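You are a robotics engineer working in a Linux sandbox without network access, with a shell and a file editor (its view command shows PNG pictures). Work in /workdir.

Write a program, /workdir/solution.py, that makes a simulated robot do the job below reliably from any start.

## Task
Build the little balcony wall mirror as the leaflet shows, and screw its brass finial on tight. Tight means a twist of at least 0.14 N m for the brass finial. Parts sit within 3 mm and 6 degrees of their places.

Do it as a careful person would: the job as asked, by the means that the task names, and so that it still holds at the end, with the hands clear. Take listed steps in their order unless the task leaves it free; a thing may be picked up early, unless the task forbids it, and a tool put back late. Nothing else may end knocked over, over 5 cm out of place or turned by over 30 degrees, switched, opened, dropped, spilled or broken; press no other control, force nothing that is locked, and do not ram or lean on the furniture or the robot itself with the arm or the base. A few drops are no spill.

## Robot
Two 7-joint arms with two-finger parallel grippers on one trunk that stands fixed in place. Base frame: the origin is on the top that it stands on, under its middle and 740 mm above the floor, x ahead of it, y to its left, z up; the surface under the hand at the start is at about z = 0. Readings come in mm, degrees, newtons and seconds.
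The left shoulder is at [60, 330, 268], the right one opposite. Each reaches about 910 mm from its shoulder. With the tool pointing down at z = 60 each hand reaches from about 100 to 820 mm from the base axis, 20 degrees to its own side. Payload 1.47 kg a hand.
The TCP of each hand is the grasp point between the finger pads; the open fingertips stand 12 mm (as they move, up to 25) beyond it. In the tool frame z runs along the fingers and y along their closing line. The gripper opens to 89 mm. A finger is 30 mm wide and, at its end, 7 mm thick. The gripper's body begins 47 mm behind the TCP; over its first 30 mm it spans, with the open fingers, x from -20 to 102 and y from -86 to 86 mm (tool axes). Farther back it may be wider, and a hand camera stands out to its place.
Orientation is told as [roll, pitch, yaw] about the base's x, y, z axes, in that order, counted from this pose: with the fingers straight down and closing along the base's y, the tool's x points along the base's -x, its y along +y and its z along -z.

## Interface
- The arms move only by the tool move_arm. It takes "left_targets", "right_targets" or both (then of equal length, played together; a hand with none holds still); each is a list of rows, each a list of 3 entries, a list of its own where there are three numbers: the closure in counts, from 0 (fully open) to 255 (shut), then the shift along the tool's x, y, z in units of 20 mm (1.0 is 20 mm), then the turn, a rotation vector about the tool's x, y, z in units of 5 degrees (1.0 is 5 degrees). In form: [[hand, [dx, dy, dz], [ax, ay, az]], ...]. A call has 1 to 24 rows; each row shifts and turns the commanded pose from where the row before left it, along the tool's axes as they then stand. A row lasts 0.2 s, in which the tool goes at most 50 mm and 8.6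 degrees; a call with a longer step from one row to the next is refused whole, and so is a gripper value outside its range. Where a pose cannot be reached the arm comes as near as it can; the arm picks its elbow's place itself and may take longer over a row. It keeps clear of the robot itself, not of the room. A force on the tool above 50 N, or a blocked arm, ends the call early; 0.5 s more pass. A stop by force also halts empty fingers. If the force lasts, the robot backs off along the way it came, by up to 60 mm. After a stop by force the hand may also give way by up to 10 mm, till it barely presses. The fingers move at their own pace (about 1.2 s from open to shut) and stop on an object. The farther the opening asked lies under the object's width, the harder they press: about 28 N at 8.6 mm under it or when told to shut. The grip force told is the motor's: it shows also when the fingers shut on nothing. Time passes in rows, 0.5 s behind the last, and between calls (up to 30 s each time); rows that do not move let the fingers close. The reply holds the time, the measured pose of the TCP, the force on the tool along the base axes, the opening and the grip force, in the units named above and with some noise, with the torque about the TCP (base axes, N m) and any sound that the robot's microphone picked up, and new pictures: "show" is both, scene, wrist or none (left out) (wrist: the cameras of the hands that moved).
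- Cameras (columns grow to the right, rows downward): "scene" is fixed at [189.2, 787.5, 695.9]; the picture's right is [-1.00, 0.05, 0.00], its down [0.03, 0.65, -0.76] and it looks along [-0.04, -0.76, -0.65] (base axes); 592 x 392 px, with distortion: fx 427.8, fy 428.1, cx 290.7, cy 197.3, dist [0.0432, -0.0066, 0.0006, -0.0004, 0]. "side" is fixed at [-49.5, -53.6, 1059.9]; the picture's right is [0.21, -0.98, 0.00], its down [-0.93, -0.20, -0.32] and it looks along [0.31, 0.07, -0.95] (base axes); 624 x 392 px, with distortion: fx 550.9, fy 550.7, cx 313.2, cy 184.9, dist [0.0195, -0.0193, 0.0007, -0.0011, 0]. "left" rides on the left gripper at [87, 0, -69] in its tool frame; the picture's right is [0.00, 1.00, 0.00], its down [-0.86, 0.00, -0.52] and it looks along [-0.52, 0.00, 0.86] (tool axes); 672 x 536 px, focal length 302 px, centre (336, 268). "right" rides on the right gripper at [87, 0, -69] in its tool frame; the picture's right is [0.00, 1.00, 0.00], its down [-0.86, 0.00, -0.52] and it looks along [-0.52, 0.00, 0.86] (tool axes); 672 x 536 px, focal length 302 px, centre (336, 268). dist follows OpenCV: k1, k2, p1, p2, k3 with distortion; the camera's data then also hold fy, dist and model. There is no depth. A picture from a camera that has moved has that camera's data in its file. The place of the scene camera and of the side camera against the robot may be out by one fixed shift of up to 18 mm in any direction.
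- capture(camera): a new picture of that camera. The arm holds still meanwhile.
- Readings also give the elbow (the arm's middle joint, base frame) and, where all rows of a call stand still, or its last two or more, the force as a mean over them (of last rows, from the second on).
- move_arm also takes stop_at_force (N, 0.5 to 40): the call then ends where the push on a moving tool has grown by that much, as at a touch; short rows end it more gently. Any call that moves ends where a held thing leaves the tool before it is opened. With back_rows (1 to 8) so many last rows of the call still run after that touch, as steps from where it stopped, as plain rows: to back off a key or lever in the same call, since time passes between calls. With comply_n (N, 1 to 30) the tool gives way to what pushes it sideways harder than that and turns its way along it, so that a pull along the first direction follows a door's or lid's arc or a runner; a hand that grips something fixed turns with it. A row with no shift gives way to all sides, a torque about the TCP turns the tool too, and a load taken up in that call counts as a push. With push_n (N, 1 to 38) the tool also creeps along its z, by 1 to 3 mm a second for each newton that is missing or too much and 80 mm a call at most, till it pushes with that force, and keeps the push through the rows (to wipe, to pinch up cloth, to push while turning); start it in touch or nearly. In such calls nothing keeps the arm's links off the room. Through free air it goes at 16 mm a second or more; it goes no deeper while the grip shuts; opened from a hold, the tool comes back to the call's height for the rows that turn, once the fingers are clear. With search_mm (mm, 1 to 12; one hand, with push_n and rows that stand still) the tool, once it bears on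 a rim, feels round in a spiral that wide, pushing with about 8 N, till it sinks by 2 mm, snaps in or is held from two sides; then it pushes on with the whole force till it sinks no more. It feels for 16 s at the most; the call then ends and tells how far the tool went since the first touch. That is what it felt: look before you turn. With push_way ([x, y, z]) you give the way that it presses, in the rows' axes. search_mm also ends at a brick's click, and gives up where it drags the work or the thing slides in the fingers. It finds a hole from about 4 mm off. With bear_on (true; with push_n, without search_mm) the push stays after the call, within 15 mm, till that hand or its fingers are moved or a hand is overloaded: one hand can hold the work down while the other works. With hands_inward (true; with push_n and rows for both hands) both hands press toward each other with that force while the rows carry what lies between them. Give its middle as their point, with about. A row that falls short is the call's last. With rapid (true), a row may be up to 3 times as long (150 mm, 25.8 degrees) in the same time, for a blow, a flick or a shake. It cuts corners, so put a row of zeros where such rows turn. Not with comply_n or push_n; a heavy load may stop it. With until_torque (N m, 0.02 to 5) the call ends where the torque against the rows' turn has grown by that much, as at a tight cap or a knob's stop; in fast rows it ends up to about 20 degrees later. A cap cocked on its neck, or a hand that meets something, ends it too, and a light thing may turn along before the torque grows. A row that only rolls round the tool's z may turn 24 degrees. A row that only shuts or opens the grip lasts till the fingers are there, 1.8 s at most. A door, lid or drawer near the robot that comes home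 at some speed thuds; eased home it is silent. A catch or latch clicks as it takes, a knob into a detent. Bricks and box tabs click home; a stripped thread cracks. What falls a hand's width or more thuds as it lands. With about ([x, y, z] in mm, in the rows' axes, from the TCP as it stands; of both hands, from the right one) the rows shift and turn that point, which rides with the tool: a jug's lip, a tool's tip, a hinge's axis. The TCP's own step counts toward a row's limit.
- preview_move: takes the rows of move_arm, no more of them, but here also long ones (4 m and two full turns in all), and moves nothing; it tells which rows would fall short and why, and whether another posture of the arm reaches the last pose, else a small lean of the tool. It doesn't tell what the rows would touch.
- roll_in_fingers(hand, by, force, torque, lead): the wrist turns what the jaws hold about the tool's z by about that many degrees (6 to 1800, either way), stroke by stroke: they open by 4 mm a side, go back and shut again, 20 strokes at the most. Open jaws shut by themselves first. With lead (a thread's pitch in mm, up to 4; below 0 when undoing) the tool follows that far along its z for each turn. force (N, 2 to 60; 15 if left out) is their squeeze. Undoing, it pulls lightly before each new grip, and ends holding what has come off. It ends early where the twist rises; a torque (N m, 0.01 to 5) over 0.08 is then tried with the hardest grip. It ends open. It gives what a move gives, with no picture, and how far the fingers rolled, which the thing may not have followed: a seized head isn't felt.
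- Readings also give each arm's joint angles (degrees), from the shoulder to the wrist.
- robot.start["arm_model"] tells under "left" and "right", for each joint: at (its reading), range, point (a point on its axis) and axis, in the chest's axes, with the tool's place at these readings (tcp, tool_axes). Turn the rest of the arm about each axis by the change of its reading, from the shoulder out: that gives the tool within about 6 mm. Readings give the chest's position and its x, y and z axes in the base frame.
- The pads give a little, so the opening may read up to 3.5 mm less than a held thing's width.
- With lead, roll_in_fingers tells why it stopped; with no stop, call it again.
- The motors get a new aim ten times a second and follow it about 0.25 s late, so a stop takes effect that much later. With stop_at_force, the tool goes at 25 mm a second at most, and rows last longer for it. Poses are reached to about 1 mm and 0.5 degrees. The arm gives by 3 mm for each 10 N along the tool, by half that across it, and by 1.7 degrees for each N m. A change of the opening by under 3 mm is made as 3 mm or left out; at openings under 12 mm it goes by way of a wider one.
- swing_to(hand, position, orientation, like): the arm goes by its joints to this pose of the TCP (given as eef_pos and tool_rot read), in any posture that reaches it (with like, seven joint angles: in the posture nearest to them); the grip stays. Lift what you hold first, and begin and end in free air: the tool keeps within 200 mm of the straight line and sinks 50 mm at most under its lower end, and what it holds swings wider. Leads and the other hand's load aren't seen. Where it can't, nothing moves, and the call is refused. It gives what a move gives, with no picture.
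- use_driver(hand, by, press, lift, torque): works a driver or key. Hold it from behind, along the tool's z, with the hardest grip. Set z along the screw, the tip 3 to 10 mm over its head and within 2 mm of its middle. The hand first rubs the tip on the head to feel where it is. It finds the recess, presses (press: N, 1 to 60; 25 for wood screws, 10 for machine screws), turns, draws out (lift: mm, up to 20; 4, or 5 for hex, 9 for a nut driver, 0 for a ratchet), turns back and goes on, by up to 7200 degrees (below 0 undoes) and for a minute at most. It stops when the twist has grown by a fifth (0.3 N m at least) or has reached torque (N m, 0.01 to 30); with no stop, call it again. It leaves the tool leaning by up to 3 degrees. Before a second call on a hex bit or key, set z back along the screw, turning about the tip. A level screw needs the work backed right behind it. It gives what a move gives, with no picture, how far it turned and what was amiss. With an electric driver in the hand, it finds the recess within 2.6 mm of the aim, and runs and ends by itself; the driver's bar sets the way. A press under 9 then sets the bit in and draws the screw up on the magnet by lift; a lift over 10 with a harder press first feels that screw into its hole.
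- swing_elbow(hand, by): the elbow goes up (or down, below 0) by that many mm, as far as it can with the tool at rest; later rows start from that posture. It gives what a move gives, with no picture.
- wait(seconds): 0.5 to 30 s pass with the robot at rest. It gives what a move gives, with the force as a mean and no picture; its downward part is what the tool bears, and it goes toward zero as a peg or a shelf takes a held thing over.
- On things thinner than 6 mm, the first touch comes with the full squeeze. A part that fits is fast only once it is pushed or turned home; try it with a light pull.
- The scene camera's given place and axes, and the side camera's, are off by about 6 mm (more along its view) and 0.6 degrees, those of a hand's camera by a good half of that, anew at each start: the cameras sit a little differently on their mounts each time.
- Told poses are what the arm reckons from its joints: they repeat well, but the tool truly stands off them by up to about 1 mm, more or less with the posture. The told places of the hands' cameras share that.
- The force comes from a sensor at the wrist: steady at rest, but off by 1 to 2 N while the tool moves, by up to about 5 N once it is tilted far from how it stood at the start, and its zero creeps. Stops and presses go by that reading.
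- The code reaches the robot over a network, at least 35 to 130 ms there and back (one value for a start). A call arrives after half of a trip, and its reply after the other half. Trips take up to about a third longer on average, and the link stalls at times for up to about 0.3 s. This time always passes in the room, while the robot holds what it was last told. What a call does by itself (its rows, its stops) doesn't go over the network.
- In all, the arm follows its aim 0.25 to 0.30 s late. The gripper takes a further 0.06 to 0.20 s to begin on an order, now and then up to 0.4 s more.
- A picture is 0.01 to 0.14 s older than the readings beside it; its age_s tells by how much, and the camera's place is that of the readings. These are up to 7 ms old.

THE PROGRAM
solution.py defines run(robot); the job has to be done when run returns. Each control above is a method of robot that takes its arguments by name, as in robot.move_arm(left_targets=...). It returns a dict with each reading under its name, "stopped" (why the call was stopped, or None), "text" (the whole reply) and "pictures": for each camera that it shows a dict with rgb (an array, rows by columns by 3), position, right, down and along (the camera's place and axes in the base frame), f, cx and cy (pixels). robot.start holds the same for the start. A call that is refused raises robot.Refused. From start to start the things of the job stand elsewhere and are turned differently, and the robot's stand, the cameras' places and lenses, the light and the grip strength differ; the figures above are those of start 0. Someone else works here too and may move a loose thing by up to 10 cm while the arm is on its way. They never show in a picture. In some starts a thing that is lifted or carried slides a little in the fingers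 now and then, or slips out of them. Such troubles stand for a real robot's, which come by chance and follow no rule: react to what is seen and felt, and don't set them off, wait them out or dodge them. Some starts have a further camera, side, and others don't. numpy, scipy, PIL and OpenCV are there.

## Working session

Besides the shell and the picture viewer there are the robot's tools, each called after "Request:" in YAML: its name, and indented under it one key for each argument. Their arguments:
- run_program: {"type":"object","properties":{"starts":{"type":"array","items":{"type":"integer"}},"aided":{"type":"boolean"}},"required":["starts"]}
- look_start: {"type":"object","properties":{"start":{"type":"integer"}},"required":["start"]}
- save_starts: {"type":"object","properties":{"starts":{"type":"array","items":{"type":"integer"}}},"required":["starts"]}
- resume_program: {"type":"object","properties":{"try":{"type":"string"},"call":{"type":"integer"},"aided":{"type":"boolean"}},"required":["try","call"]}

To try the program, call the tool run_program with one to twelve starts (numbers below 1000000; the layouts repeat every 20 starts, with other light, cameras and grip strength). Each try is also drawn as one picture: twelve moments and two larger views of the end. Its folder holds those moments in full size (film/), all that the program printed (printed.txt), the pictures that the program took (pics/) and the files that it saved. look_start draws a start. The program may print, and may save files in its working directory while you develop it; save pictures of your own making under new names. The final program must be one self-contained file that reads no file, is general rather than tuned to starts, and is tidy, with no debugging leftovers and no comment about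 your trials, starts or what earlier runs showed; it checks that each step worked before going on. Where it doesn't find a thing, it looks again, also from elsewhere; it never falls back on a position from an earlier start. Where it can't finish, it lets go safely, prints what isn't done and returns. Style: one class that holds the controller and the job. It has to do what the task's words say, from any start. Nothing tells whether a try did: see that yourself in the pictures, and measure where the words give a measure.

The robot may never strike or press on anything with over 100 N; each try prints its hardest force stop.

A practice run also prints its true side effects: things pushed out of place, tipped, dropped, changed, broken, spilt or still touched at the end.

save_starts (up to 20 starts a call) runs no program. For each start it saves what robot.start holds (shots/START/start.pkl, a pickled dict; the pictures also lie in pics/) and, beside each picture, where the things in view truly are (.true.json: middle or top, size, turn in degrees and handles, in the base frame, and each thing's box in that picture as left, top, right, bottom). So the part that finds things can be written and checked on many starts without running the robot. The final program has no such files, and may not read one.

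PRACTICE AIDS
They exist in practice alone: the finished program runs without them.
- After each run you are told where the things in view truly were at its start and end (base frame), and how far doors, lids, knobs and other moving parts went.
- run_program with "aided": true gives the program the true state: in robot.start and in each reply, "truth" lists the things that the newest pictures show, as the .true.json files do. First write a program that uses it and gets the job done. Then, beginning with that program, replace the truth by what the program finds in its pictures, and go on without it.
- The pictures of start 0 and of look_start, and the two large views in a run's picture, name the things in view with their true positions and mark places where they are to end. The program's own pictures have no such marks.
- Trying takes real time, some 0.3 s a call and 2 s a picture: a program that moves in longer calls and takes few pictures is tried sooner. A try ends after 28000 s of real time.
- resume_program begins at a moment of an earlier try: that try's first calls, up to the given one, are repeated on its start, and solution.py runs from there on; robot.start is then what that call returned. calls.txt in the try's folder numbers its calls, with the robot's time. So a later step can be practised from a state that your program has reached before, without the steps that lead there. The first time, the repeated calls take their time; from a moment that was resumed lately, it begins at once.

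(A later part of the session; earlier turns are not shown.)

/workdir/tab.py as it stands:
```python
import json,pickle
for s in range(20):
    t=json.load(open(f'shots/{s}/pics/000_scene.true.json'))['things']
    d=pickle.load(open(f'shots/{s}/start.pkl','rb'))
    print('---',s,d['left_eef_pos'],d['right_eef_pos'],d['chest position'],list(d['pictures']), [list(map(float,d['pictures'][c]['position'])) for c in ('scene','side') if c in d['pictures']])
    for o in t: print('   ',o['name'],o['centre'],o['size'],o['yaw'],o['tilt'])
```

```bash
cd /workdir && cat dev/base.py; cat dev/t4.py dev/m.py; python3 tab.py | head -120; nproc; free -g
```

```text
import numpy as np, cv2, pickle
from scipy.spatial.transform import Rotation as Rot
R0=np.diag([-1.,1,-1])
def rmat(rpy): return Rot.from_euler('xyz',rpy,degrees=True).as_matrix()@R0
def rpy(R): return Rot.from_matrix(R@R0).as_euler('xyz',degrees=True)
class B:
    def __init__(s,robot):
        s.r=robot; s.st=robot.start; s.grip={'left':0,'right':0}; s.n=0
    def pose(s,h): return np.array(s.st[h+'_eef_pos'],float), rmat(s.st[h+'_tool_rot'])
    def rows(s,h,p1,R1,step=45,ang=8,p0=None,R0_=None):
        p0,Ra=s.pose(h) if p0 is None else (p0,R0_)
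        rv=Rot.from_matrix(Ra.T@R1).as_rotvec()
        n=int(max(1,np.ceil(np.linalg.norm(p1-p0)/step),np.ceil(np.degrees(np.linalg.norm(rv))/ang)))
        out=[];R=Ra
        for i in range(n):
            out.append([s.grip[h],(R.T@(p1-p0)/n/20).tolist(),(np.degrees(rv)/n/5).tolist()])
            R=R@Rot.from_rotvec(rv/n).as_matrix()
        return out
    def go(s,h,p,R,step=45,ang=8,**kw):
        rows=s.rows(h,np.array(p,float),R,step,ang)
        for i in range(0,len(rows),24):
            s.st=s.r.move_arm(**{h+'_targets':rows[i:i+24]},**kw)
        q,Q=s.pose(h)
        print('go',h,np.round(p,1),np.round(rpy(R),1),'->',q,s.st[h+'_tool_rot'],s.st['stopped'],s.st[h+'_joint angles'],s.st[h+'_force'])
        return s.st
    def snap(s,h,name):
        r=s.r.capture(camera=h); s.st={**s.st,**r}; print(list(r)) if s.n==0 else None; s.n+=1; r=s.st
        pic=r['pictures'][h]
        pickle.dump(dict(pic=pic,truth=r.get('truth'),read={k:v for k,v in r.items() if k not in('pictures',)}),open(name+'.pkl','wb'))
        return pic
    def view(s,h,target,dist,yaw,elev):
        # camera looks at target, heading yaw, elevation elev below the horizon
        R=rmat([0,elev-58.9,yaw])
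        along=R@np.array([-0.517,0,0.856]); c=np.array(target)-along*dist
        return s.go(h,c-R@np.array([87,0,-69.]),R)

class Arm:
    def __init__(s,m,chest):
        s.q0=np.radians(m['at']); s.lim=np.radians(m['range']); s.pt=np.array(m['point'])+chest; s.ax=np.array(m['axis']); s.ax/=np.linalg.norm(s.ax,axis=1)[:,None]
        s.tcp=np.array(m['tcp'])+chest; s.R=np.array(m['tool_axes']).T
    def fk(s,q):
        R=np.eye(3);t=np.zeros(3);P=[];A=[]
        for i in range(7):
            P.append(R@s.pt[i]+t);A.append(R@s.ax[i])
            Ri=cv2.Rodrigues(s.ax[i]*(q[i]-s.q0[i]))[0]
            t=t+R@(s.pt[i]-Ri@s.pt[i]);R=R@Ri
        return R@s.tcp+t,R@s.R,np.array(P),np.array(A)
    def ik(s,p,R,q,qn=None,it=60):
        q=q.copy()
        for k in range(it):
            pp,RR,P,A=s.fk(q)
            e=np.r_[(p-pp)/300,cv2.Rodrigues(R@RR.T)[0].ravel()]
            J=np.vstack([np.cross(A,pp-P).T/300,A.T])
            Ji=J.T@np.linalg.inv(J@J.T+1e-4*np.eye(6))
            dq=Ji@e
            if qn is not None and k<it-8:
                g=np.zeros(7); g[[2,4]]=-0.3*q[[2,4]]
                dq+=(np.eye(7)-Ji@J)@g
            elif np.linalg.norm(e)<1e-4: break
            dq*=min(1,0.4/(np.abs(dq).max()+1e-12))
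            q=np.clip(q+dq,s.lim[:,0]+0.05,s.lim[:,1]-0.05)
        return q,np.linalg.norm(e)

class B2(B):
    def __init__(s,robot):
        B.__init__(s,robot)
        s.arm={h:Arm(robot.start['arm_model'][h],np.array(robot.start['chest position'])) for h in('left','right')}
    def natural(s,h,p,R):
        a=s.arm[h]; sg=1 if h=='right' else -1
        w=p-R[:,2]*200-a.pt[0]; az=np.arctan2(w[1],w[0]); yaw=np.arctan2(R[1,1],R[0,1])-np.pi/2
        j7=(sg*(az-yaw)+2*np.pi)%(2*np.pi)-np.pi
        return a.ik(p,R,np.array([sg*az,-0.3,0,2.1,0,1.3,j7]),qn=1)
    def swing(s,h,p,R):
        p=np.array(p,float);q,e=s.natural(h,p,R)
        try:
            s.st=s.r.swing_to(hand=h,position=p.tolist(),orientation=rpy(R).tolist(),like=np.degrees(q).tolist())
        except s.r.Refused as ex: print('refused',ex); return False
        print('swing',h,p.round(1),rpy(R).round(1),np.degrees(q).round(),round(e,4),'->',s.st[h+'_eef_pos'],s.st[h+'_tool_rot'],s.st[h+'_joint angles'],s.st['stopped'],s.st['time'])
        return True
    def vpose(s,target,dist,yaw,elev):
        R=rmat([0,elev-58.9,yaw])
        along=R@np.array([-0.517,0,0.856]); c=np.array(target)-along*dist
        return c-R@np.array([87,0,-69.]),R
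    def sview(s,h,target,dist,yaw,elev,name,H=300):
        p,R=s.vpose(target,dist,yaw,elev)
        q,Q=s.pose(h)
        if q[2]<H-5: s.go(h,[q[0],q[1],H],Q)
        if not s.swing(h,[p[0],p[1],max(H,p[2])],R): return
        s.go(h,p,R); s.snap(h,name)
exec(open('/workdir/dev/meas.py').read())
D='/workdir/runs/004_start0/'
p=pickle.load(open('/workdir/dev/p0.pkl','rb'))
C={h:np.array([p[h+str(k)] for k in range(6)]) for h in 'lr'}
def O(n,h,o,yaw,plane,ra,rb,s,D=D,grid=10):
    pic=load(D+n)['pic']; R=rz(yaw); a,b=[R[:,'xyz'.index(k)] for k in plane]
    return ortho(pic,np.array(o)+[0,0,1],a,b,ra,rb,s,corrected(pic,C[h]),grid)
def pack(rows,name):
    rs=[]
    for r in rows:
        H=max(i.shape[0] for i in r); rs.append(np.hstack([np.pad(i,((0,H-i.shape[0]),(0,4),(0,0))) for i in r]))
    W=max(r.shape[1] for r in rs); cv2.imwrite('/workdir/pics/'+name+'.png',np.vstack([np.pad(r,((0,4),(0,W-r.shape[1]),(0,0))) for r in rs]))
if __name__=='__main__':
  pack([[O('tray1','l',[328,332,5],89,'xz',(-85,85),(-5,45),6),O('tray1','l',[269,381,5],89,'xz',(-45,45),(-5,45),6)],
      [O('tray1','l',[213,375,7],89,'xz',(-20,20),(-10,125),6),O('tray4','l',[211,295,7],-1,'xz',(-20,20),(-10,125),6),O('fin1','r',[101,-181,10],-151,'xy',(-25,25),(-20,20),10,grid=5),O('dome1','r',[247,-237,5],0,'xz',(-30,30),(-10,40),10,grid=5)]],'a')
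import pickle,cv2,numpy as np,sys
L=lambda n:np.ascontiguousarray(pickle.load(open(n+'.pkl','rb'))['pic']['rgb'][::-1,::-1,::-1])
out=sys.argv[1]; cols=int(sys.argv[2]); ims=[]
for n in sys.argv[3:]:
    a=L(n); cv2.putText(a,n,(5,525),0,0.7,(0,0,255),2); ims.append(a)
while len(ims)%cols: ims.append(ims[0]*0)
cv2.imwrite('/workdir/pics/'+out+'.png',np.vstack([np.hstack(ims[i:i+cols]) for i in range(0,len(ims),cols)]))
--- 0 [412.3, 210.2, 298.0] [435.9, -155.6, 281.6] [-0.1, 0.0, 268.1] ['scene', 'right', 'left', 'side'] [[189.2, 787.5, 695.9], [-49.5, -53.6, 1059.9]]
    mirror wall sill [303.0, 4.0, 88.0] [170.0, 94.0, 176.0] 111.0 0
    short railing [266.0, 381.0, 24.0] [72.0, 6.0, 38.0] -91.0 0
    short railing [264.0, 285.0, 24.0] [72.0, 6.0, 38.0] -91.0 0
    long railing [325.0, 332.0, 24.0] [156.0, 6.0, 38.0] -91.0 0
    turned pillar [213.0, 375.0, 66.0] [17.0, 17.0, 118.0] -91.0 0
    turned pillar [211.0, 295.0, 66.0] [17.0, 17.0, 118.0] -91.0 0
    red canopy [356.0, -262.0, 16.0] [160.0, 86.0, 22.0] -91.0 0
    white dome [247.0, -237.0, 19.0] [51.0, 51.0, 28.0] 76.0 0
    brass finial [101.0, -181.0, 10.0] [21.0, 21.0, 32.0] -151.0 90
    balcony mirror leaflet [589.0, -231.0, 133.0] [420.0, 193.0, 265.0] -95.0 0
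    canopy tray [317.0, -262.0, 7.0] [210.0, 200.0, 13.0] -91.0 0
    railing tray [270.0, 333.0, 8.0] [210.0, 180.0, 16.0] -91.0 0
--- 1 [361.9, 388.8, 328.5] [461.8, 27.2, 329.4] [-0.2, -0.0, 267.9] ['scene', 'right', 'left', 'side'] [[237.8, 757.8, 823.7], [-170.2, 304.6, 1355.8]]
    mirror wall sill [255.0, 125.0, 88.0] [170.0, 94.0, 176.0] 40.0 0
    short railing [311.0, 471.0, 24.0] [72.0, 6.0, 38.0] -90.0 0
    short railing [312.0, 375.0, 24.0] [72.0, 6.0, 38.0] -90.0 0
    long railing [371.0, 423.0, 24.0] [156.0, 6.0, 38.0] -90.0 0
    turned pillar [258.0, 463.0, 66.0] [17.0, 17.0, 118.0] -90.0 0
    turned pillar [258.0, 383.0, 66.0] [17.0, 17.0, 118.0] -90.0 0
    red canopy [349.0, -150.0, 16.0] [160.0, 86.0, 22.0] -90.0 0
    white dome [242.0, -87.0, 19.0] [51.0, 51.0, 28.0] 47.0 0
    brass finial [122.0, -172.0, 10.0] [21.0, 21.0, 32.0] 62.0 90
    balcony mirror leaflet [536.0, -101.0, 133.0] [420.0, 193.0, 265.0] -87.0 0
    railing tray [316.0, 423.0, 8.0] [210.0, 180.0, 16.0] -90.0 0
    canopy tray [310.0, -150.0, 7.0] [210.0, 200.0, 13.0] -90.0 0
--- 2 [116.9, 726.4, 270.0] [500.7, -18.7, 338.7] [-0.1, -0.0, 268.0] ['scene', 'right', 'left', 'side'] [[-94.4, 3.5, 760.7], [546.1, 1106.4, 462.2]]
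    mirror wall sill [255.0, 89.0, 88.0] [170.0, 94.0, 176.0] 79.0 0
    short railing [250.0, 412.0, 24.0] [72.0, 6.0, 38.0] -101.0 0
    short railing [232.0, 318.0, 24.0] [72.0, 6.0, 38.0] -101.0 0
    long railing [300.0, 353.0, 24.0] [156.0, 6.0, 38.0] -101.0 0
    turned pillar [197.0, 414.0, 66.0] [17.0, 17.0, 118.0] -101.0 0
    turned pillar [182.0, 335.0, 66.0] [17.0, 17.0, 118.0] -101.0 0
    red canopy [304.0, -222.0, 16.0] [160.0, 86.0, 22.0] -91.0 0
    white dome [39.0, -208.0, 14.0] [51.0, 51.0, 28.0] 51.0 0
    brass finial [122.0, -160.0, 10.0] [21.0, 21.0, 32.0] -119.0 90
    balcony mirror leaflet [493.0, -254.0, 133.0] [420.0, 193.0, 265.0] -94.0 0
--- 3 [383.3, 80.2, 343.0] [272.6, -669.4, 277.4] [0.0, -0.1, 268.1] ['scene', 'right', 'left', 'side'] [[-137.4, 252.5, 943.3], [228.4, 712.7, 503.6]]
    mirror wall sill [288.0, -112.0, 88.0] [170.0, 94.0, 176.0] -9.0 0
    short railing [297.0, 276.0, 24.0] [72.0, 6.0, 38.0] -100.0 0
    short railing [281.0, 181.0, 24.0] [72.0, 6.0, 38.0] -100.0 0
    long railing [348.0, 218.0, 24.0] [156.0, 6.0, 38.0] -100.0 0
    turned pillar [244.0, 277.0, 66.0] [17.0, 17.0, 118.0] -100.0 0
    turned pillar [230.0, 198.0, 66.0] [17.0, 17.0, 118.0] -100.0 0
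    red canopy [349.0, -350.0, 16.0] [160.0, 86.0, 22.0] -90.0 0
    white dome [175.0, -386.0, 14.0] [51.0, 51.0, 28.0] -127.0 0
    brass finial [256.0, -361.0, 15.0] [21.0, 21.0, 32.0] 31.0 90
    railing tray [294.0, 227.0, 8.0] [210.0, 180.0, 16.0] -100.0 0
    canopy tray [310.0, -350.0, 7.0] [210.0, 200.0, 13.0] -90.0 0
--- 4 [428.9, 174.0, 273.7] [374.7, -116.2, 304.3] [0.1, -0.1, 268.0] ['scene', 'right', 'left', 'side'] [[-88.2, -4.0, 765.3], [293.5, 804.9, 541.9]]
    mirror wall sill [235.0, 5.0, 88.0] [170.0, 94.0, 176.0] -115.0 0
    short railing [310.0, 324.0, 24.0] [72.0, 6.0, 38.0] -91.0 0
    short railing [308.0, 228.0, 24.0] [72.0, 6.0, 38.0] -91.0 0
    long railing [369.0, 275.0, 24.0] [156.0, 6.0, 38.0] -91.0 0
    turned pillar [256.0, 317.0, 66.0] [17.0, 17.0, 118.0] -91.0 0
    turned pillar [255.0, 237.0, 66.0] [17.0, 17.0, 118.0] -91.0 0
    red canopy [298.0, -227.0, 16.0] [160.0, 86.0, 22.0] 7.0 0
    white dome [140.0, -251.0, 14.0] [51.0, 51.0, 28.0] -164.0 0
    brass finial [248.0, -305.0, 21.0] [21.0, 21.0, 32.0] -90.0 0
    railing tray [314.0, 276.0, 8.0] [210.0, 180.0, 16.0] -91.0 0
    balcony mirror leaflet [590.0, -204.0, 133.0] [420.0, 193.0, 265.0] -98.0 0
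    canopy tray [310.0, -250.0, 7.0] [210.0, 200.0, 13.0] -90.0 0
--- 5 [408.6, 217.2, 309.7] [387.0, -60.4, 347.2] [0.2, 0.0, 268.3] ['scene', 'right', 'left', 'side'] [[341.1, 792.9, 655.8], [-60.7, 183.1, 1033.9]]
    mirror wall sill [267.0, 106.0, 88.0] [170.0, 94.0, 176.0] -175.0 0
    short railing [270.0, 367.0, 24.0] [72.0, 6.0, 38.0] -85.0 0
    short railing [278.0, 271.0, 24.0] [72.0, 6.0, 38.0] -85.0 0
    long railing [334.0, 324.0, 24.0] [156.0, 6.0, 38.0] -85.0 0
    turned pillar [218.0, 355.0, 66.0] [17.0, 17.0, 118.0] -85.0 0
    turned pillar [224.0, 275.0, 66.0] [17.0, 17.0, 118.0] -85.0 0
    red canopy [349.0, -250.0, 16.0] [160.0, 86.0, 22.0] -90.0 0
    white dome [117.0, -194.0, 14.0] [51.0, 51.0, 28.0] -102.0 0
    brass finial [248.0, -305.0, 21.0] [21.0, 21.0, 32.0] -90.0 0
    railing tray [279.0, 320.0, 8.0] [210.0, 180.0, 16.0] -85.0 0
    balcony mirror leaflet [592.0, -225.0, 133.0] [420.0, 193.0, 265.0] -96.0 0
    canopy tray [310.0, -250.0, 7.0] [210.0, 200.0, 13.0] -90.0 0
--- 6 [414.4, 438.7, 342.4] [454.9, 82.0, 266.2] [0.1, -0.0, 268.0] ['scene', 'right', 'left', 'side'] [[-95.1, 24.5, 763.3], [289.8, 952.9, 544.2]]
    mirror wall sill [233.0, 60.0, 88.0] [170.0, 94.0, 176.0] -156.0 0
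    short railing [264.0, 485.0, 24.0] [72.0, 6.0, 38.0] -90.0 0
    short railing [264.0, 389.0, 24.0] [72.0, 6.0, 38.0] -90.0 0
    long railing [324.0, 436.0, 24.0] [156.0, 6.0, 38.0] -90.0 0
    turned pillar [211.0, 477.0, 66.0] [17.0, 17.0, 118.0] -90.0 0
    turned pillar [211.0, 397.0, 66.0] [17.0, 17.0, 118.0] -90.0 0
    red canopy [299.0, -150.0, 16.0] [160.0, 86.0, 22.0] -90.0 0
    white dome [204.0, -105.0, 19.0] [51.0, 51.0, 28.0] -90.0 0
    brass finial [116.0, -88.0, 10.0] [21.0, 21.0, 32.0] -7.0 90
    balcony mirror leaflet [519.0, -133.0, 133.0] [420.0, 193.0, 265.0] -89.0 0
    railing tray [269.0, 437.0, 8.0] [210.0, 180.0, 16.0] -90.0 0
    canopy tray [260.0, -150.0, 7.0] [210.0, 200.0, 13.0] -90.0 0
--- 7 [375.7, 271.4, 326.1] [449.0, -111.9, 267.4] [0.1, -0.1, 268.0] ['scene', 'right', 'left', 'side'] [[299.9, 782.8, 622.0], [20.9, 219.5, 1029.6]]
    mirror wall sill [333.0, 62.0, 88.0] [170.0, 94.0, 176.0] 73.0 0
    short railing [304.0, 351.0, 24.0] [72.0, 6.0, 38.0] -103.0 0
    short railing [282.0, 257.0, 24.0] [72.0, 6.0, 38.0] -103.0 0
    long railing [352.0, 290.0, 24.0] [156.0, 6.0, 38.0] -103.0 0
    turned pillar [251.0, 355.0, 66.0] [17.0, 17.0, 118.0] -103.0 0
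    turned pillar [232.0, 277.0, 66.0] [17.0, 17.0, 118.0] -103.0 0
    red canopy [353.0, -187.0, 16.0] [160.0, 86.0, 22.0] -90.0 0
    white dome [39.0, -141.0, 14.0] [51.0, 51.0, 28.0] -75.0 0
    brass finial [59.0, -231.0, 10.0] [21.0, 21.0, 32.0] -71.0 90
    balcony mirror leaflet [549.0, -224.0, 133.0] [420.0, 193.0, 265.0] -93.0 0
    canopy tray [314.0, -187.0, 7.0] [210.0, 200.0, 13.0] -90.0 0
    railing tray [298.0, 303.0, 8.0] [210.0, 180.0, 16.0] -103.0 0
--- 8 [461.8, 230.2, 269.2] [431.8, -166.9, 271.2] [-0.1, -0.1, 268.1] ['scene', 'right', 'left', 'side'] [[402.3, 735.4, 675.2], [-90.3, 80.7, 1062.0]]
    mirror wall sill [209.0, 34.0, 88.0] [170.0, 94.0, 176.0] -103.0 0
    short railing [216.0, 325.0, 24.0] [72.0, 6.0, 38.0] -90.0 0
    short railing [216.0, 229.0, 24.0] [72.0, 6.0, 38.0] -90.0 0
    long railing [276.0, 277.0, 24.0] [156.0, 6.0, 38.0] -90.0 0
    turned pillar [163.0, 317.0, 66.0] [17.0, 17.0, 118.0] -90.0 0
    turned pillar [163.0, 237.0, 66.0] [17.0, 17.0, 118.0] -90.0 0
    red canopy [299.0, -250.0, 16.0] [160.0, 86.0, 22.0] -90.0 0
    white dome [204.0, -205.0, 19.0] [51.0, 51.0, 28.0] -90.0 0
    brass finial [67.0, -214.0, 10.0] [21.0, 21.0, 32.0] -168.0 90
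    balcony mirror leaflet [534.0, -229.0, 133.0] [420.0, 193.0, 265.0] -80.0 0
    canopy tray [260.0, -250.0, 7.0] [210.0, 200.0, 13.0] -90.0 0
    railing tray [221.0, 277.0, 8.0] [210.0, 180.0, 16.0] -90.0 0
--- 9 [386.5, 330.3, 314.1] [462.2, -22.2, 348.6] [-0.1, 0.1, 267.8] ['scene', 'right', 'left', 'side'] [[428.9, -524.6, 817.3], [89.6, 973.4, 421.6]]
    mirror wall sill [258.0, 0.0, 88.0] [170.0, 94.0, 176.0] 12.0 0
    short railing [288.0, 469.0, 24.0] [72.0, 6.0, 38.0] -80.0 0
    short railing [304.0, 374.0, 24.0] [72.0, 6.0, 38.0] -80.0 0
    long railing [355.0, 431.0, 24.0] [156.0, 6.0, 38.0] -80.0 0
    turned pillar [237.0, 452.0, 66.0] [17.0, 17.0, 118.0] -80.0 0
2
               total        used        free      shared  buff/cache   available
Mem:               3           0           3           0           0           3
Swap:              0           0           0Exception ignored on flushing sys.stdout:
BrokenPipeError: [Errno 32] Broken pipe
```

View /workdir/start0/pics/000_scene.png

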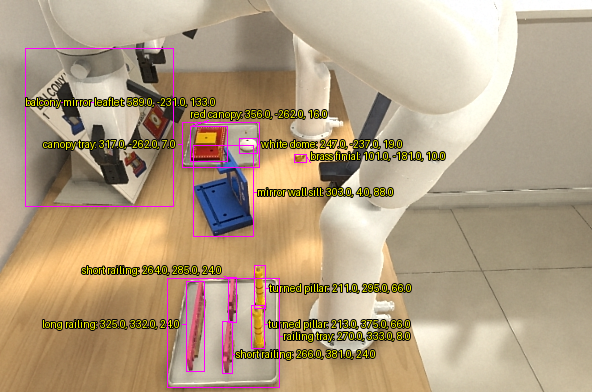

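```bash
cd /workdir && python3 dev/t7.py; ls runs/004_start0 runs/003_start0; cat solution.py | tail -40; cat dev/meas.py
```

```text
sill1 sill [ 0.2   0.7   0.66  0.09 -0.17  0.54] 1.0 0.98 0.038
sill5 sill [-2.97 -3.74  0.55  0.06 -0.02  3.59] 1.0 0.93 0.021
tray1 short railing [-1.62  1.92  0.51  0.09  0.31 -0.39] 1.0 0.72 0.028
tray4 short railing [ 0.44  1.25  0.84 -0.15 -0.17 -0.24] 1.0 0.93 0.027
tray1 long railing [-0.42  1.4   1.02 -0.12  0.18 -0.04] 1.0 0.71 0.018
tray4 pillar [ 0.91  0.98  1.04  0.01 -0.07 -5.65] 1.0 0.87 0.013
can1 canopy [ 1.5   0.81  0.52  0.13 -0.16  0.4 ] 0.99 0.72 0.016
can2 canopy [ 1.41  0.04 -0.12 -0.28 -1.19  1.56] 1.0 0.62 0.023
dome dome [ 0.81  1.1  -0.07 -0.11 -0.13  0.  ] 1.0 0.96 0.016
dome1 dome [ 1.61 -4.09 -1.97  0.54 -0.01 -2.18] 1.0 0.55 0.023
fin0 finial [ 0.34  0.8   0.36 -0.09  0.14  2.83] 1.0 0.63 0.022
fin2 finial [-0.17 -1.6  -3.14 -0.03  0.06 -1.88] 1.0 0.65 0.025
runs/003_start0:
calls.txt
can0.pkl
can1.pkl
dome.pkl
film
film.png
fin.pkl
leaf0.pkl
leaf1.pkl
leaf2.pkl
leaf3.pkl
leaf4.pkl
pics
printed.txt
sill0.pkl
sill1.pkl
sill2.pkl
solution.py
tray0.pkl
tray1.pkl
tray2.pkl

runs/004_start0:
calls.txt
can2.pkl
dome1.pkl
film
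film.png
fin0.pkl
fin1.pkl
fin2.pkl
grip0.pkl
grip1.pkl
grip2.pkl
gripc100.pkl
gripc180.pkl
gripc230.pkl
gripc255.pkl
own100.pkl
own180.pkl
own230.pkl
own255.pkl
pics
printed.txt
sill0.pkl
sill1.pkl
sill2.pkl
sill3.pkl
sill4.pkl
sill5.pkl
sill6.pkl
solution.py
tray0.pkl
tray1.pkl
tray2.pkl
tray3.pkl
tray4.pkl
    def natural(s,h,p,R):
        a=s.arm[h]; sg=1 if h=='right' else -1
        w=p-R[:,2]*200-a.pt[0]; az=np.arctan2(w[1],w[0]); yaw=np.arctan2(R[1,1],R[0,1])-np.pi/2
        j7=(sg*(az-yaw)+2*np.pi)%(2*np.pi)-np.pi
        return a.ik(p,R,np.array([sg*az,-0.3,0,2.1,0,1.3,j7]),qn=1)
    def swing(s,h,p,R):
        p=np.array(p,float);q,e=s.natural(h,p,R)
        try:
            s.st=s.r.swing_to(hand=h,position=p.tolist(),orientation=rpy(R).tolist(),like=np.degrees(q).tolist())
        except s.r.Refused as ex: print('refused',ex); return False
        print('swing',h,p.round(1),rpy(R).round(1),np.degrees(q).round(),round(e,4),'->',s.st[h+'_eef_pos'],s.st[h+'_tool_rot'],s.st[h+'_joint angles'],s.st['stopped'],s.st['time'])
        return True
    def vpose(s,target,dist,yaw,elev):
        R=rmat([0,elev-58.9,yaw])
        along=R@np.array([-0.517,0,0.856]); c=np.array(target)-along*dist
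        return c-R@np.array([87,0,-69.]),R
    def sview(s,h,target,dist,yaw,elev,name,H=300):
        p,R=s.vpose(target,dist,yaw,elev)
        q,Q=s.pose(h)
        if q[2]<H-5: s.go(h,[q[0],q[1],H],Q)
        if not s.swing(h,[p[0],p[1],max(H,p[2])],R): return
        s.go(h,p,R); s.snap(h,name)
def run(robot):
    b=B2(robot)
    b.go('right',[380,-400,330],rmat([0,0,0]))
    b.swing('left',[300,50,250],rmat([0,0,-159]))
    c=np.zeros(3); p0=np.array([300,50,250.])
    def mv(d,n=1,z=0,**kw):
        R=rmat([0,0,-159]); c[:]+=d
        b.st=robot.move_arm(left_targets=[[b.grip['left'],(R.T@np.array(d)/20/n).tolist(),[0,0,0]]]*n+[[b.grip['left'],[0,0,0],[0,0,0]]]*z,**kw)
        print(c.round(2),(np.array(b.st['left_eef_pos'])-p0).round(1),'err',(np.array(b.st['left_eef_pos'])-p0-c).round(1),b.st['left_tool_rot'],b.st['left_joint angles'])
    for i in range(14): mv([.25,0,0])
    for i in range(8): mv([-.25,0,0])
    print()
    for i in range(12): mv([0,0,-.5])
    print()
    for i in range(5):
        mv([0,0,10]);mv([0,0,-10],z=2)
    print()
    for i in range(8): mv([0,0,0],z=10)
exec(open('/workdir/dev/ortho.py').read())
from scipy.optimize import least_squares
from scipy.ndimage import map_coordinates
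np.set_printoptions(precision=2,suppress=True,linewidth=160)
def rz(a):
    c,s=np.cos(np.radians(a)),np.sin(np.radians(a)); return np.array([[c,-s,0],[s,c,0],[0,0,1.]])
def seg(a,b,n,tag):
    a=np.array(a,float);b=np.array(b,float);t=(np.arange(n)+0.5)/n
    return [(a+(b-a)*u,(b-a)/np.linalg.norm(b-a),tag) for u in t]
def circ(c,r,n,tag):
    return [(np.array(c,float)+r*np.array([np.cos(a),np.sin(a),0]),np.array([-np.sin(a),np.cos(a),0]),tag) for a in np.arange(n)*2*np.pi/n]
def hidden(eye,P,boxes,eps=0.15):
    d=eye-P; out=np.zeros(len(P),bool)
    for lo,hi in boxes:
        with np.errstate(all='ignore'):
            a=(np.array(lo)+eps-P)/d; b=(np.array(hi)-eps-P)/d
        t0=np.minimum(a,b).max(1); t1=np.maximum(a,b).min(1)
        out|=(t1>np.maximum(t0,0))&(t0<1)
    return out
def corrected(pic,c,dv=np.zeros(3)):
    t,R=cam(pic); return t+R@c[:3]+dv,R@Rot.from_rotvec(np.radians(c[3:])).as_matrix()
def fingermask(pic):
    g=cv2.GaussianBlur(pic['rgb'],(0,0),1.5).astype(int)
    m=((g.max(2)<85)&(g[...,2]-g[...,0]<8)).astype(np.uint8); m[:300]=0
    m=cv2.morphologyEx(m,cv2.MORPH_OPEN,np.ones((9,9)))
    m[505:]=1
    return cv2.dilate(m,np.ones((11,11)))>0
def search(img,uv,n,L):
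    s=np.arange(-L-1,L+1.01,0.5); t=np.stack([-n[:,1],n[:,0]],1)
    prof=0
    for o in(-1,0,1):
        m=(uv[:,None]+s[None,:,None]*n[:,None]+o*t[:,None]).astype(np.float32)
        prof=prof+cv2.remap(img,m[...,0],m[...,1],cv2.INTER_CUBIC,borderMode=cv2.BORDER_REPLICATE)/3
    g=np.linalg.norm(prof[:,2:]-prof[:,:-2],axis=2); s=s[1:-1]
    pk=(g[:,1:-1]>=g[:,:-2])&(g[:,1:-1]>g[:,2:])
    sc=np.minimum(g[:,1:-1],25)*pk*np.exp(-0.5*(s[1:-1]/(0.6*L))**2)
    k=sc.argmax(1)+1; i=np.arange(len(uv))
    a,b,c=g[i,k-1],g[i,k],g[i,k+1]
    off=s[k]+0.25*(a-c)/np.minimum(a-2*b+c,-1e-6)
    return off,b*(sc.max(1)>0)
def fit(views,model,par,free,Ls=(10,7,5,4,3,2,2,1.5,1.5),prior={},minG=5):
    # par: dict name->value ; model(par,eye_in_obj)->(edges,boxes)
    names=list(free)
    def unpack(x):
        p=dict(par); p.update(zip(names,x)); return p
    def frames(p,i):
        h,pic=views[i][:2]
        c=np.array([p[h+str(k)] for k in range(6)]); dv=np.array([p.get('v%d_%d'%(i,k),0) for k in range(3)])
        t,R=corrected(pic,c,dv); Ro=rz(p['yaw']); o=np.array([p['x'],p['y'],p.get('z',0)])
        return (t-o)@Ro,Ro.T@R
    imgs=[cv2.GaussianBlur(v[1]['rgb'].astype(np.float32),(0,0),0.6) for v in views]; masks=[fingermask(v[1]) for v in views]
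    x=np.array([par.get(n,0.) for n in names],float); x0=x.copy()
    for L in Ls:
        p=unpack(x); obs=[]
        for i,v in enumerate(views):
            c=frames(p,i); E,boxes=model(p,c[0]); P=np.array([e[0] for e in E]);T=np.array([e[1] for e in E])
            uv=proj(v[1],P,c); t=proj(v[1],P+T*0.2,c)-uv; t/=np.linalg.norm(t,axis=1)[:,None]; n=np.stack([-t[:,1],t[:,0]],1)
            ok=~hidden(c[0],P,boxes)&(uv[:,0]>4)&(uv[:,0]<667)&(uv[:,1]>4)&(uv[:,1]<531)&np.array([e[2]!='off' for e in E])
            ok[ok]&=~masks[i][uv[ok,1].astype(int),uv[ok,0].astype(int)]
            off,g=search(imgs[i],uv,n,L); ok&=g>minG
            obs.append((ok,n[ok],(uv+n*off[:,None])[ok],[e[2] for e,o in zip(E,ok) if o]))
        def res(x):
            p=unpack(x); r=[];E=None
            for i,v in enumerate(views):
                c=frames(p,i)
                if E is None or getattr(model,'round',0): E=np.array([e[0] for e in model(p,c[0])[0]])
                ok,n,q,_=obs[i]; r.append(((proj(v[1],E[ok],c)-q)*n).sum(1))
            r.append(np.array([(x[k]-x0[k])/prior[nm]*0.5 for k,nm in enumerate(names) if nm in prior]))
            return np.concatenate(r)
        sol=least_squares(res,x,loss='cauchy',f_scale=max(0.3,L/5),max_nfev=6); x=sol.x
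    r=res(x); print('n',len(r),'med',np.median(np.abs(r)).round(3))
    p=unpack(x); vis=[]
    for i,v in enumerate(views):
        c=frames(p,i); E=np.array([e[0] for e in model(p,c[0])[0]]); uv=proj(v[1],E,c); ok=obs[i][0]
        lo=np.maximum(uv.min(0)-12,0).astype(int); hi=np.minimum(uv.max(0)+12,[672,536]).astype(int); S=min(640/(hi[0]-lo[0]),500/(hi[1]-lo[1]))
        im=cv2.resize(v[1]['rgb'][lo[1]:hi[1],lo[0]:hi[0],::-1],None,fx=S,fy=S,interpolation=cv2.INTER_CUBIC)
        for q in uv[ok]: cv2.circle(im,tuple((((q-lo+0.5)*S-0.5)*16).astype(int)),16,(0,255,0),-1,cv2.LINE_AA,4)
        o=np.zeros((502,642,3),np.uint8); o[:im.shape[0],:im.shape[1]]=im[::-1,::-1]; vis.append(o)
    while len(vis)%3: vis.append(vis[0]*0)
    cv2.imwrite('/workdir/pics/a.png',np.vstack([np.hstack(vis[i:i+3]) for i in range(0,len(vis),3)]))
    return p
def sill(p,eye):
    E=[];z=p['zt'];W=p['W'];Dp=p['D']
    E+=seg((-80,-Dp,z),(80,-Dp,z),24,'')+seg((-80,-Dp,0),(80,-Dp,0),16,'')+seg((-80,Dp,0),(80,Dp,0),16,'')
    for s in(-1,1):
        E+=seg((s*W,-42,z),(s*W,42,z),14,'')+seg((s*W,-42,0),(s*W,42,0),10,'')
        for k in(-1,1):
            E+=seg((s*p['sx']+k*p['sw']/2,-22,z),(s*p['sx']+k*p['sw']/2,30,z),10,'')
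        E+=seg((s*p['sx']-1,p['s1'],z),(s*p['sx']+1,p['s1'],z),2,'')+seg((s*p['sx']-1,p['s0'],z),(s*p['sx']+1,p['s0'],z),2,'')
        E+=seg((-60,p['fy']+s*p['fw']/2,z),(60,p['fy']+s*p['fw']/2,z),20,'')
        E+=seg((s*p['fx'],p['fy']-1,z),(s*p['fx'],p['fy']+1,z),2,'')
        E+=circ((s*p['hx'],p['hy'],z),p['hr'],10,'')
        E+=seg((s*p['wx'],p['w0'],25),(s*p['wx'],p['w0'],112),10,'' if eye[0]*s<70 else 'off')+seg((s*p['wx'],p['w1'],25),(s*p['wx'],p['w1'],112),10,'' if eye[0]*s>70 or eye[1]>47 else 'off')
        E+=seg((s*16,p['w0'],p['wz']),(s*68,p['w0'],p['wz']),8,'')+seg((0,p['w1'],p['wz']),(s*68,p['w1'],p['wz']),10,'')
        E+=seg((s*p['bx'],8,p['wz']),(s*p['bx'],36,p['wz']),6,'')
        d=np.array([0,p['ty']])-eye[:2]; d=np.array([-d[1],d[0]])/np.linalg.norm(d)*s*p['tr']
        E+=seg((d[0],p['ty']+d[1],125),(d[0],p['ty']+d[1],170),8,'' if np.hypot(eye[0],eye[1]-13)>80 else 'off')
    E+=seg((-10,p['by'],p['wz']),(10,p['by'],p['wz']),5,'')+seg((-10,p['by'],p['bz']),(10,p['by'],p['bz']),5,'')
    boxes=[((-W,-Dp,0),(W,Dp,z)),((-p['wx'],p['w0'],0),(p['wx'],p['w1'],p['wz'])),((-p['bx'],p['by'],p['bz']),(p['bx'],p['w1'],p['wz']))]
    return E,boxes
sill.round=1
```

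View /workdir/pics/a.png

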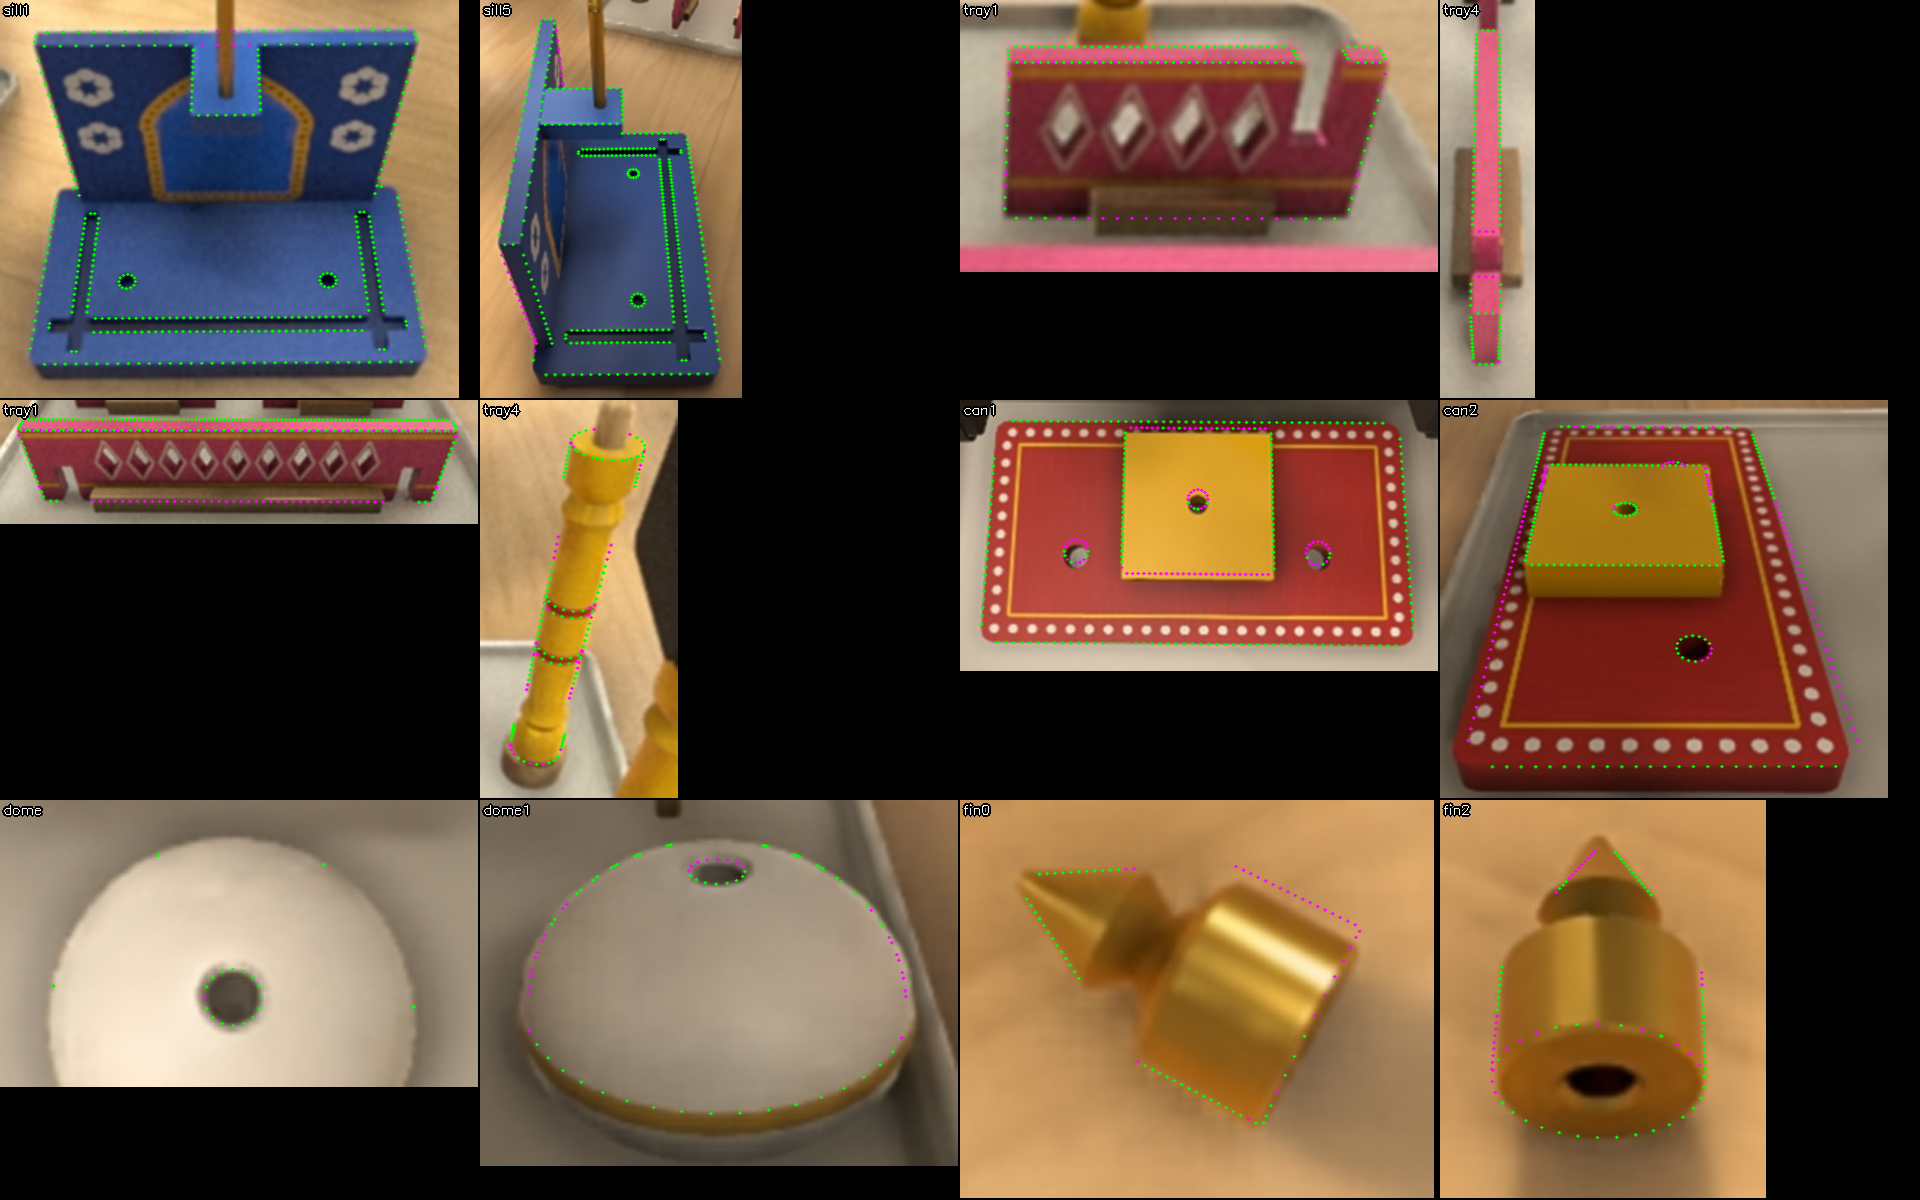

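```bash
cd /workdir && cat dev/ortho.py dev/t3.py dev/t5.py dev/t6.py; python3 dev/m.py b 3 runs/003_start0/leaf1 runs/003_start0/leaf2 runs/003_start0/leaf3 runs/004_start0/own100 runs/004_start0/own230 runs/004_start0/grip1
```

```text
import pickle,cv2,numpy as np
from scipy.spatial.transform import Rotation as Rot
def load(n): return pickle.load(open(n+'.pkl','rb'))
def cam(pic):
    R=np.array([pic['right'],pic['down'],pic['along']]).T
    U,_,V=np.linalg.svd(R); return np.array(pic['position']),U@V
def proj(pic,P,c=None):
    t,R=cam(pic) if c is None else c
    q=(P-t)@R
    return np.stack([q[...,0]/q[...,2]*pic['f']+pic['cx'],q[...,1]/q[...,2]*pic['f']+pic['cy']],-1)
def ortho(pic,o,a,b,ra,rb,s=5,c=None,grid=10):
    u=np.arange(ra[0]*s,ra[1]*s+1)/s; v=np.arange(rb[1]*s,rb[0]*s-1,-1)/s
    P=np.array(o)+u[None,:,None]*np.array(a)+v[:,None,None]*np.array(b)
    m=proj(pic,P,c).astype(np.float32)
    im=cv2.remap(np.ascontiguousarray(pic['rgb'][...,::-1]),m[...,0],m[...,1],cv2.INTER_CUBIC)
    if grid:
        for x in range(int(np.ceil(ra[0]/grid))*grid,int(ra[1])+1,grid):
            X=int((x-ra[0])*s); cv2.line(im,(X,0),(X,8),(255,255,255),1); cv2.putText(im,str(x),(X-10,20),0,0.35,(255,255,255),1)
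            for y in range(int(np.ceil(rb[0]/grid))*grid,int(rb[1])+1,grid):
                Y=int((rb[1]-y)*s); cv2.circle(im,(X,Y),1,(0,255,0),-1)
        for y in range(int(np.ceil(rb[0]/grid))*grid,int(rb[1])+1,grid):
            Y=int((rb[1]-y)*s); cv2.putText(im,str(y),(2,Y+4),0,0.35,(255,255,255),1)
    return im
exec(open('/workdir/dev/meas.py').read())
D='/workdir/runs/004_start0/'
views=[(h,load(D+n)['pic']) for h,n in[('l','sill0'),('l','sill1'),('l','sill2'),('l','sill6'),('r','sill3'),('r','sill4'),('r','sill5')]]
dims=dict(zt=17,W=85,D=47,sx=66,sw=6.6,s0=-41.5,s1=31.2,fy=-29.3,fw=6.6,fx=78.3,hx=46,hy=-7,hr=3.7,wx=72,w0=37,w1=45,wz=118,bx=12,by=1,bz=108,ty=11,tr=3)
par=dict(x=303,y=4,z=0,yaw=111.5,**dims,**{h+str(k):0 for h in'lr' for k in range(6)})
cams=[h+str(k) for h in'lr' for k in range(6)]
prior={c:(3 if int(c[1])<3 else 0.5) for c in cams}
par.update(r0=-4.5,r1=3,l0=-1)
par.update(r0=4,r1=3,r4=0.3)
sill.round=0
p=fit(views,sill,par,['x','y','yaw']+cams,prior=prior,Ls=(7,5,4,3))
print({k:round(float(v),2) for k,v in p.items()})
sill.round=1
vs=['v%d_%d'%(i,k) for i in range(len(views)) for k in range(3)]
prior.update({v:0.15 for v in vs})
p=fit(views,sill,p,['x','y','z','yaw']+cams+[d for d in dims if d not in 'WD']+vs,prior=prior,Ls=(4,3,2,1.5))
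print({k:round(float(v),2) for k,v in p.items()})
pickle.dump(p,open('/workdir/dev/p0.pkl','wb'))
__name__='x'
exec(open('/workdir/dev/t4.py').read())
pack([[O('grip0','l',[350,-100,250],0,'xz',(-120,120),(-40,200),2.5,grid=20),O('grip1','l',[350,-100,250],0,'xz',(-120,120),(-40,200),2.5,grid=20),O('gripc100','l',[350,-100,250],0,'xz',(-100,100),(-40,200),2.5,grid=20)],
      [O('gripc180','l',[350,-100,250],0,'xz',(-80,80),(-40,80),4),O('gripc230','l',[350,-100,250],0,'xz',(-80,80),(-40,80),4),O('can1','r',[356,-262,15],89,'xy',(-85,85),(-50,50),4,D='/workdir/runs/003_start0/')]],'a')
exec(open('/workdir/dev/ortho.py').read())
ims=[]
for s in range(20):
    d=pickle.load(open(f'shots/{s}/start.pkl','rb'))
    row=[]
    for c in('scene','side'):
        pic=d['pictures'][c]
        im=ortho(pic,[0,0,0],[0,-1,0],[1,0,0],(-100,1100),(-250,850),0.2,grid=0)
        for y in range(0,1101,100): cv2.line(im,(int((y+100)*.2),0),(int((y+100)*.2),12 if y%500 else 220),(0,255,0),1)
        for x in range(0,801,100): cv2.line(im,(0,int((850-x)*.2)),(12 if x%700 else 240,int((850-x)*.2)),(0,255,0),1)
        cv2.putText(im,str(s),(20,40),0,0.7,(0,0,255),2); row.append(im)
    ims.append(np.hstack(row))
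cv2.imwrite('pics/a.png',np.vstack([np.hstack(ims[i:i+4]) for i in range(0,20,4)]))
```

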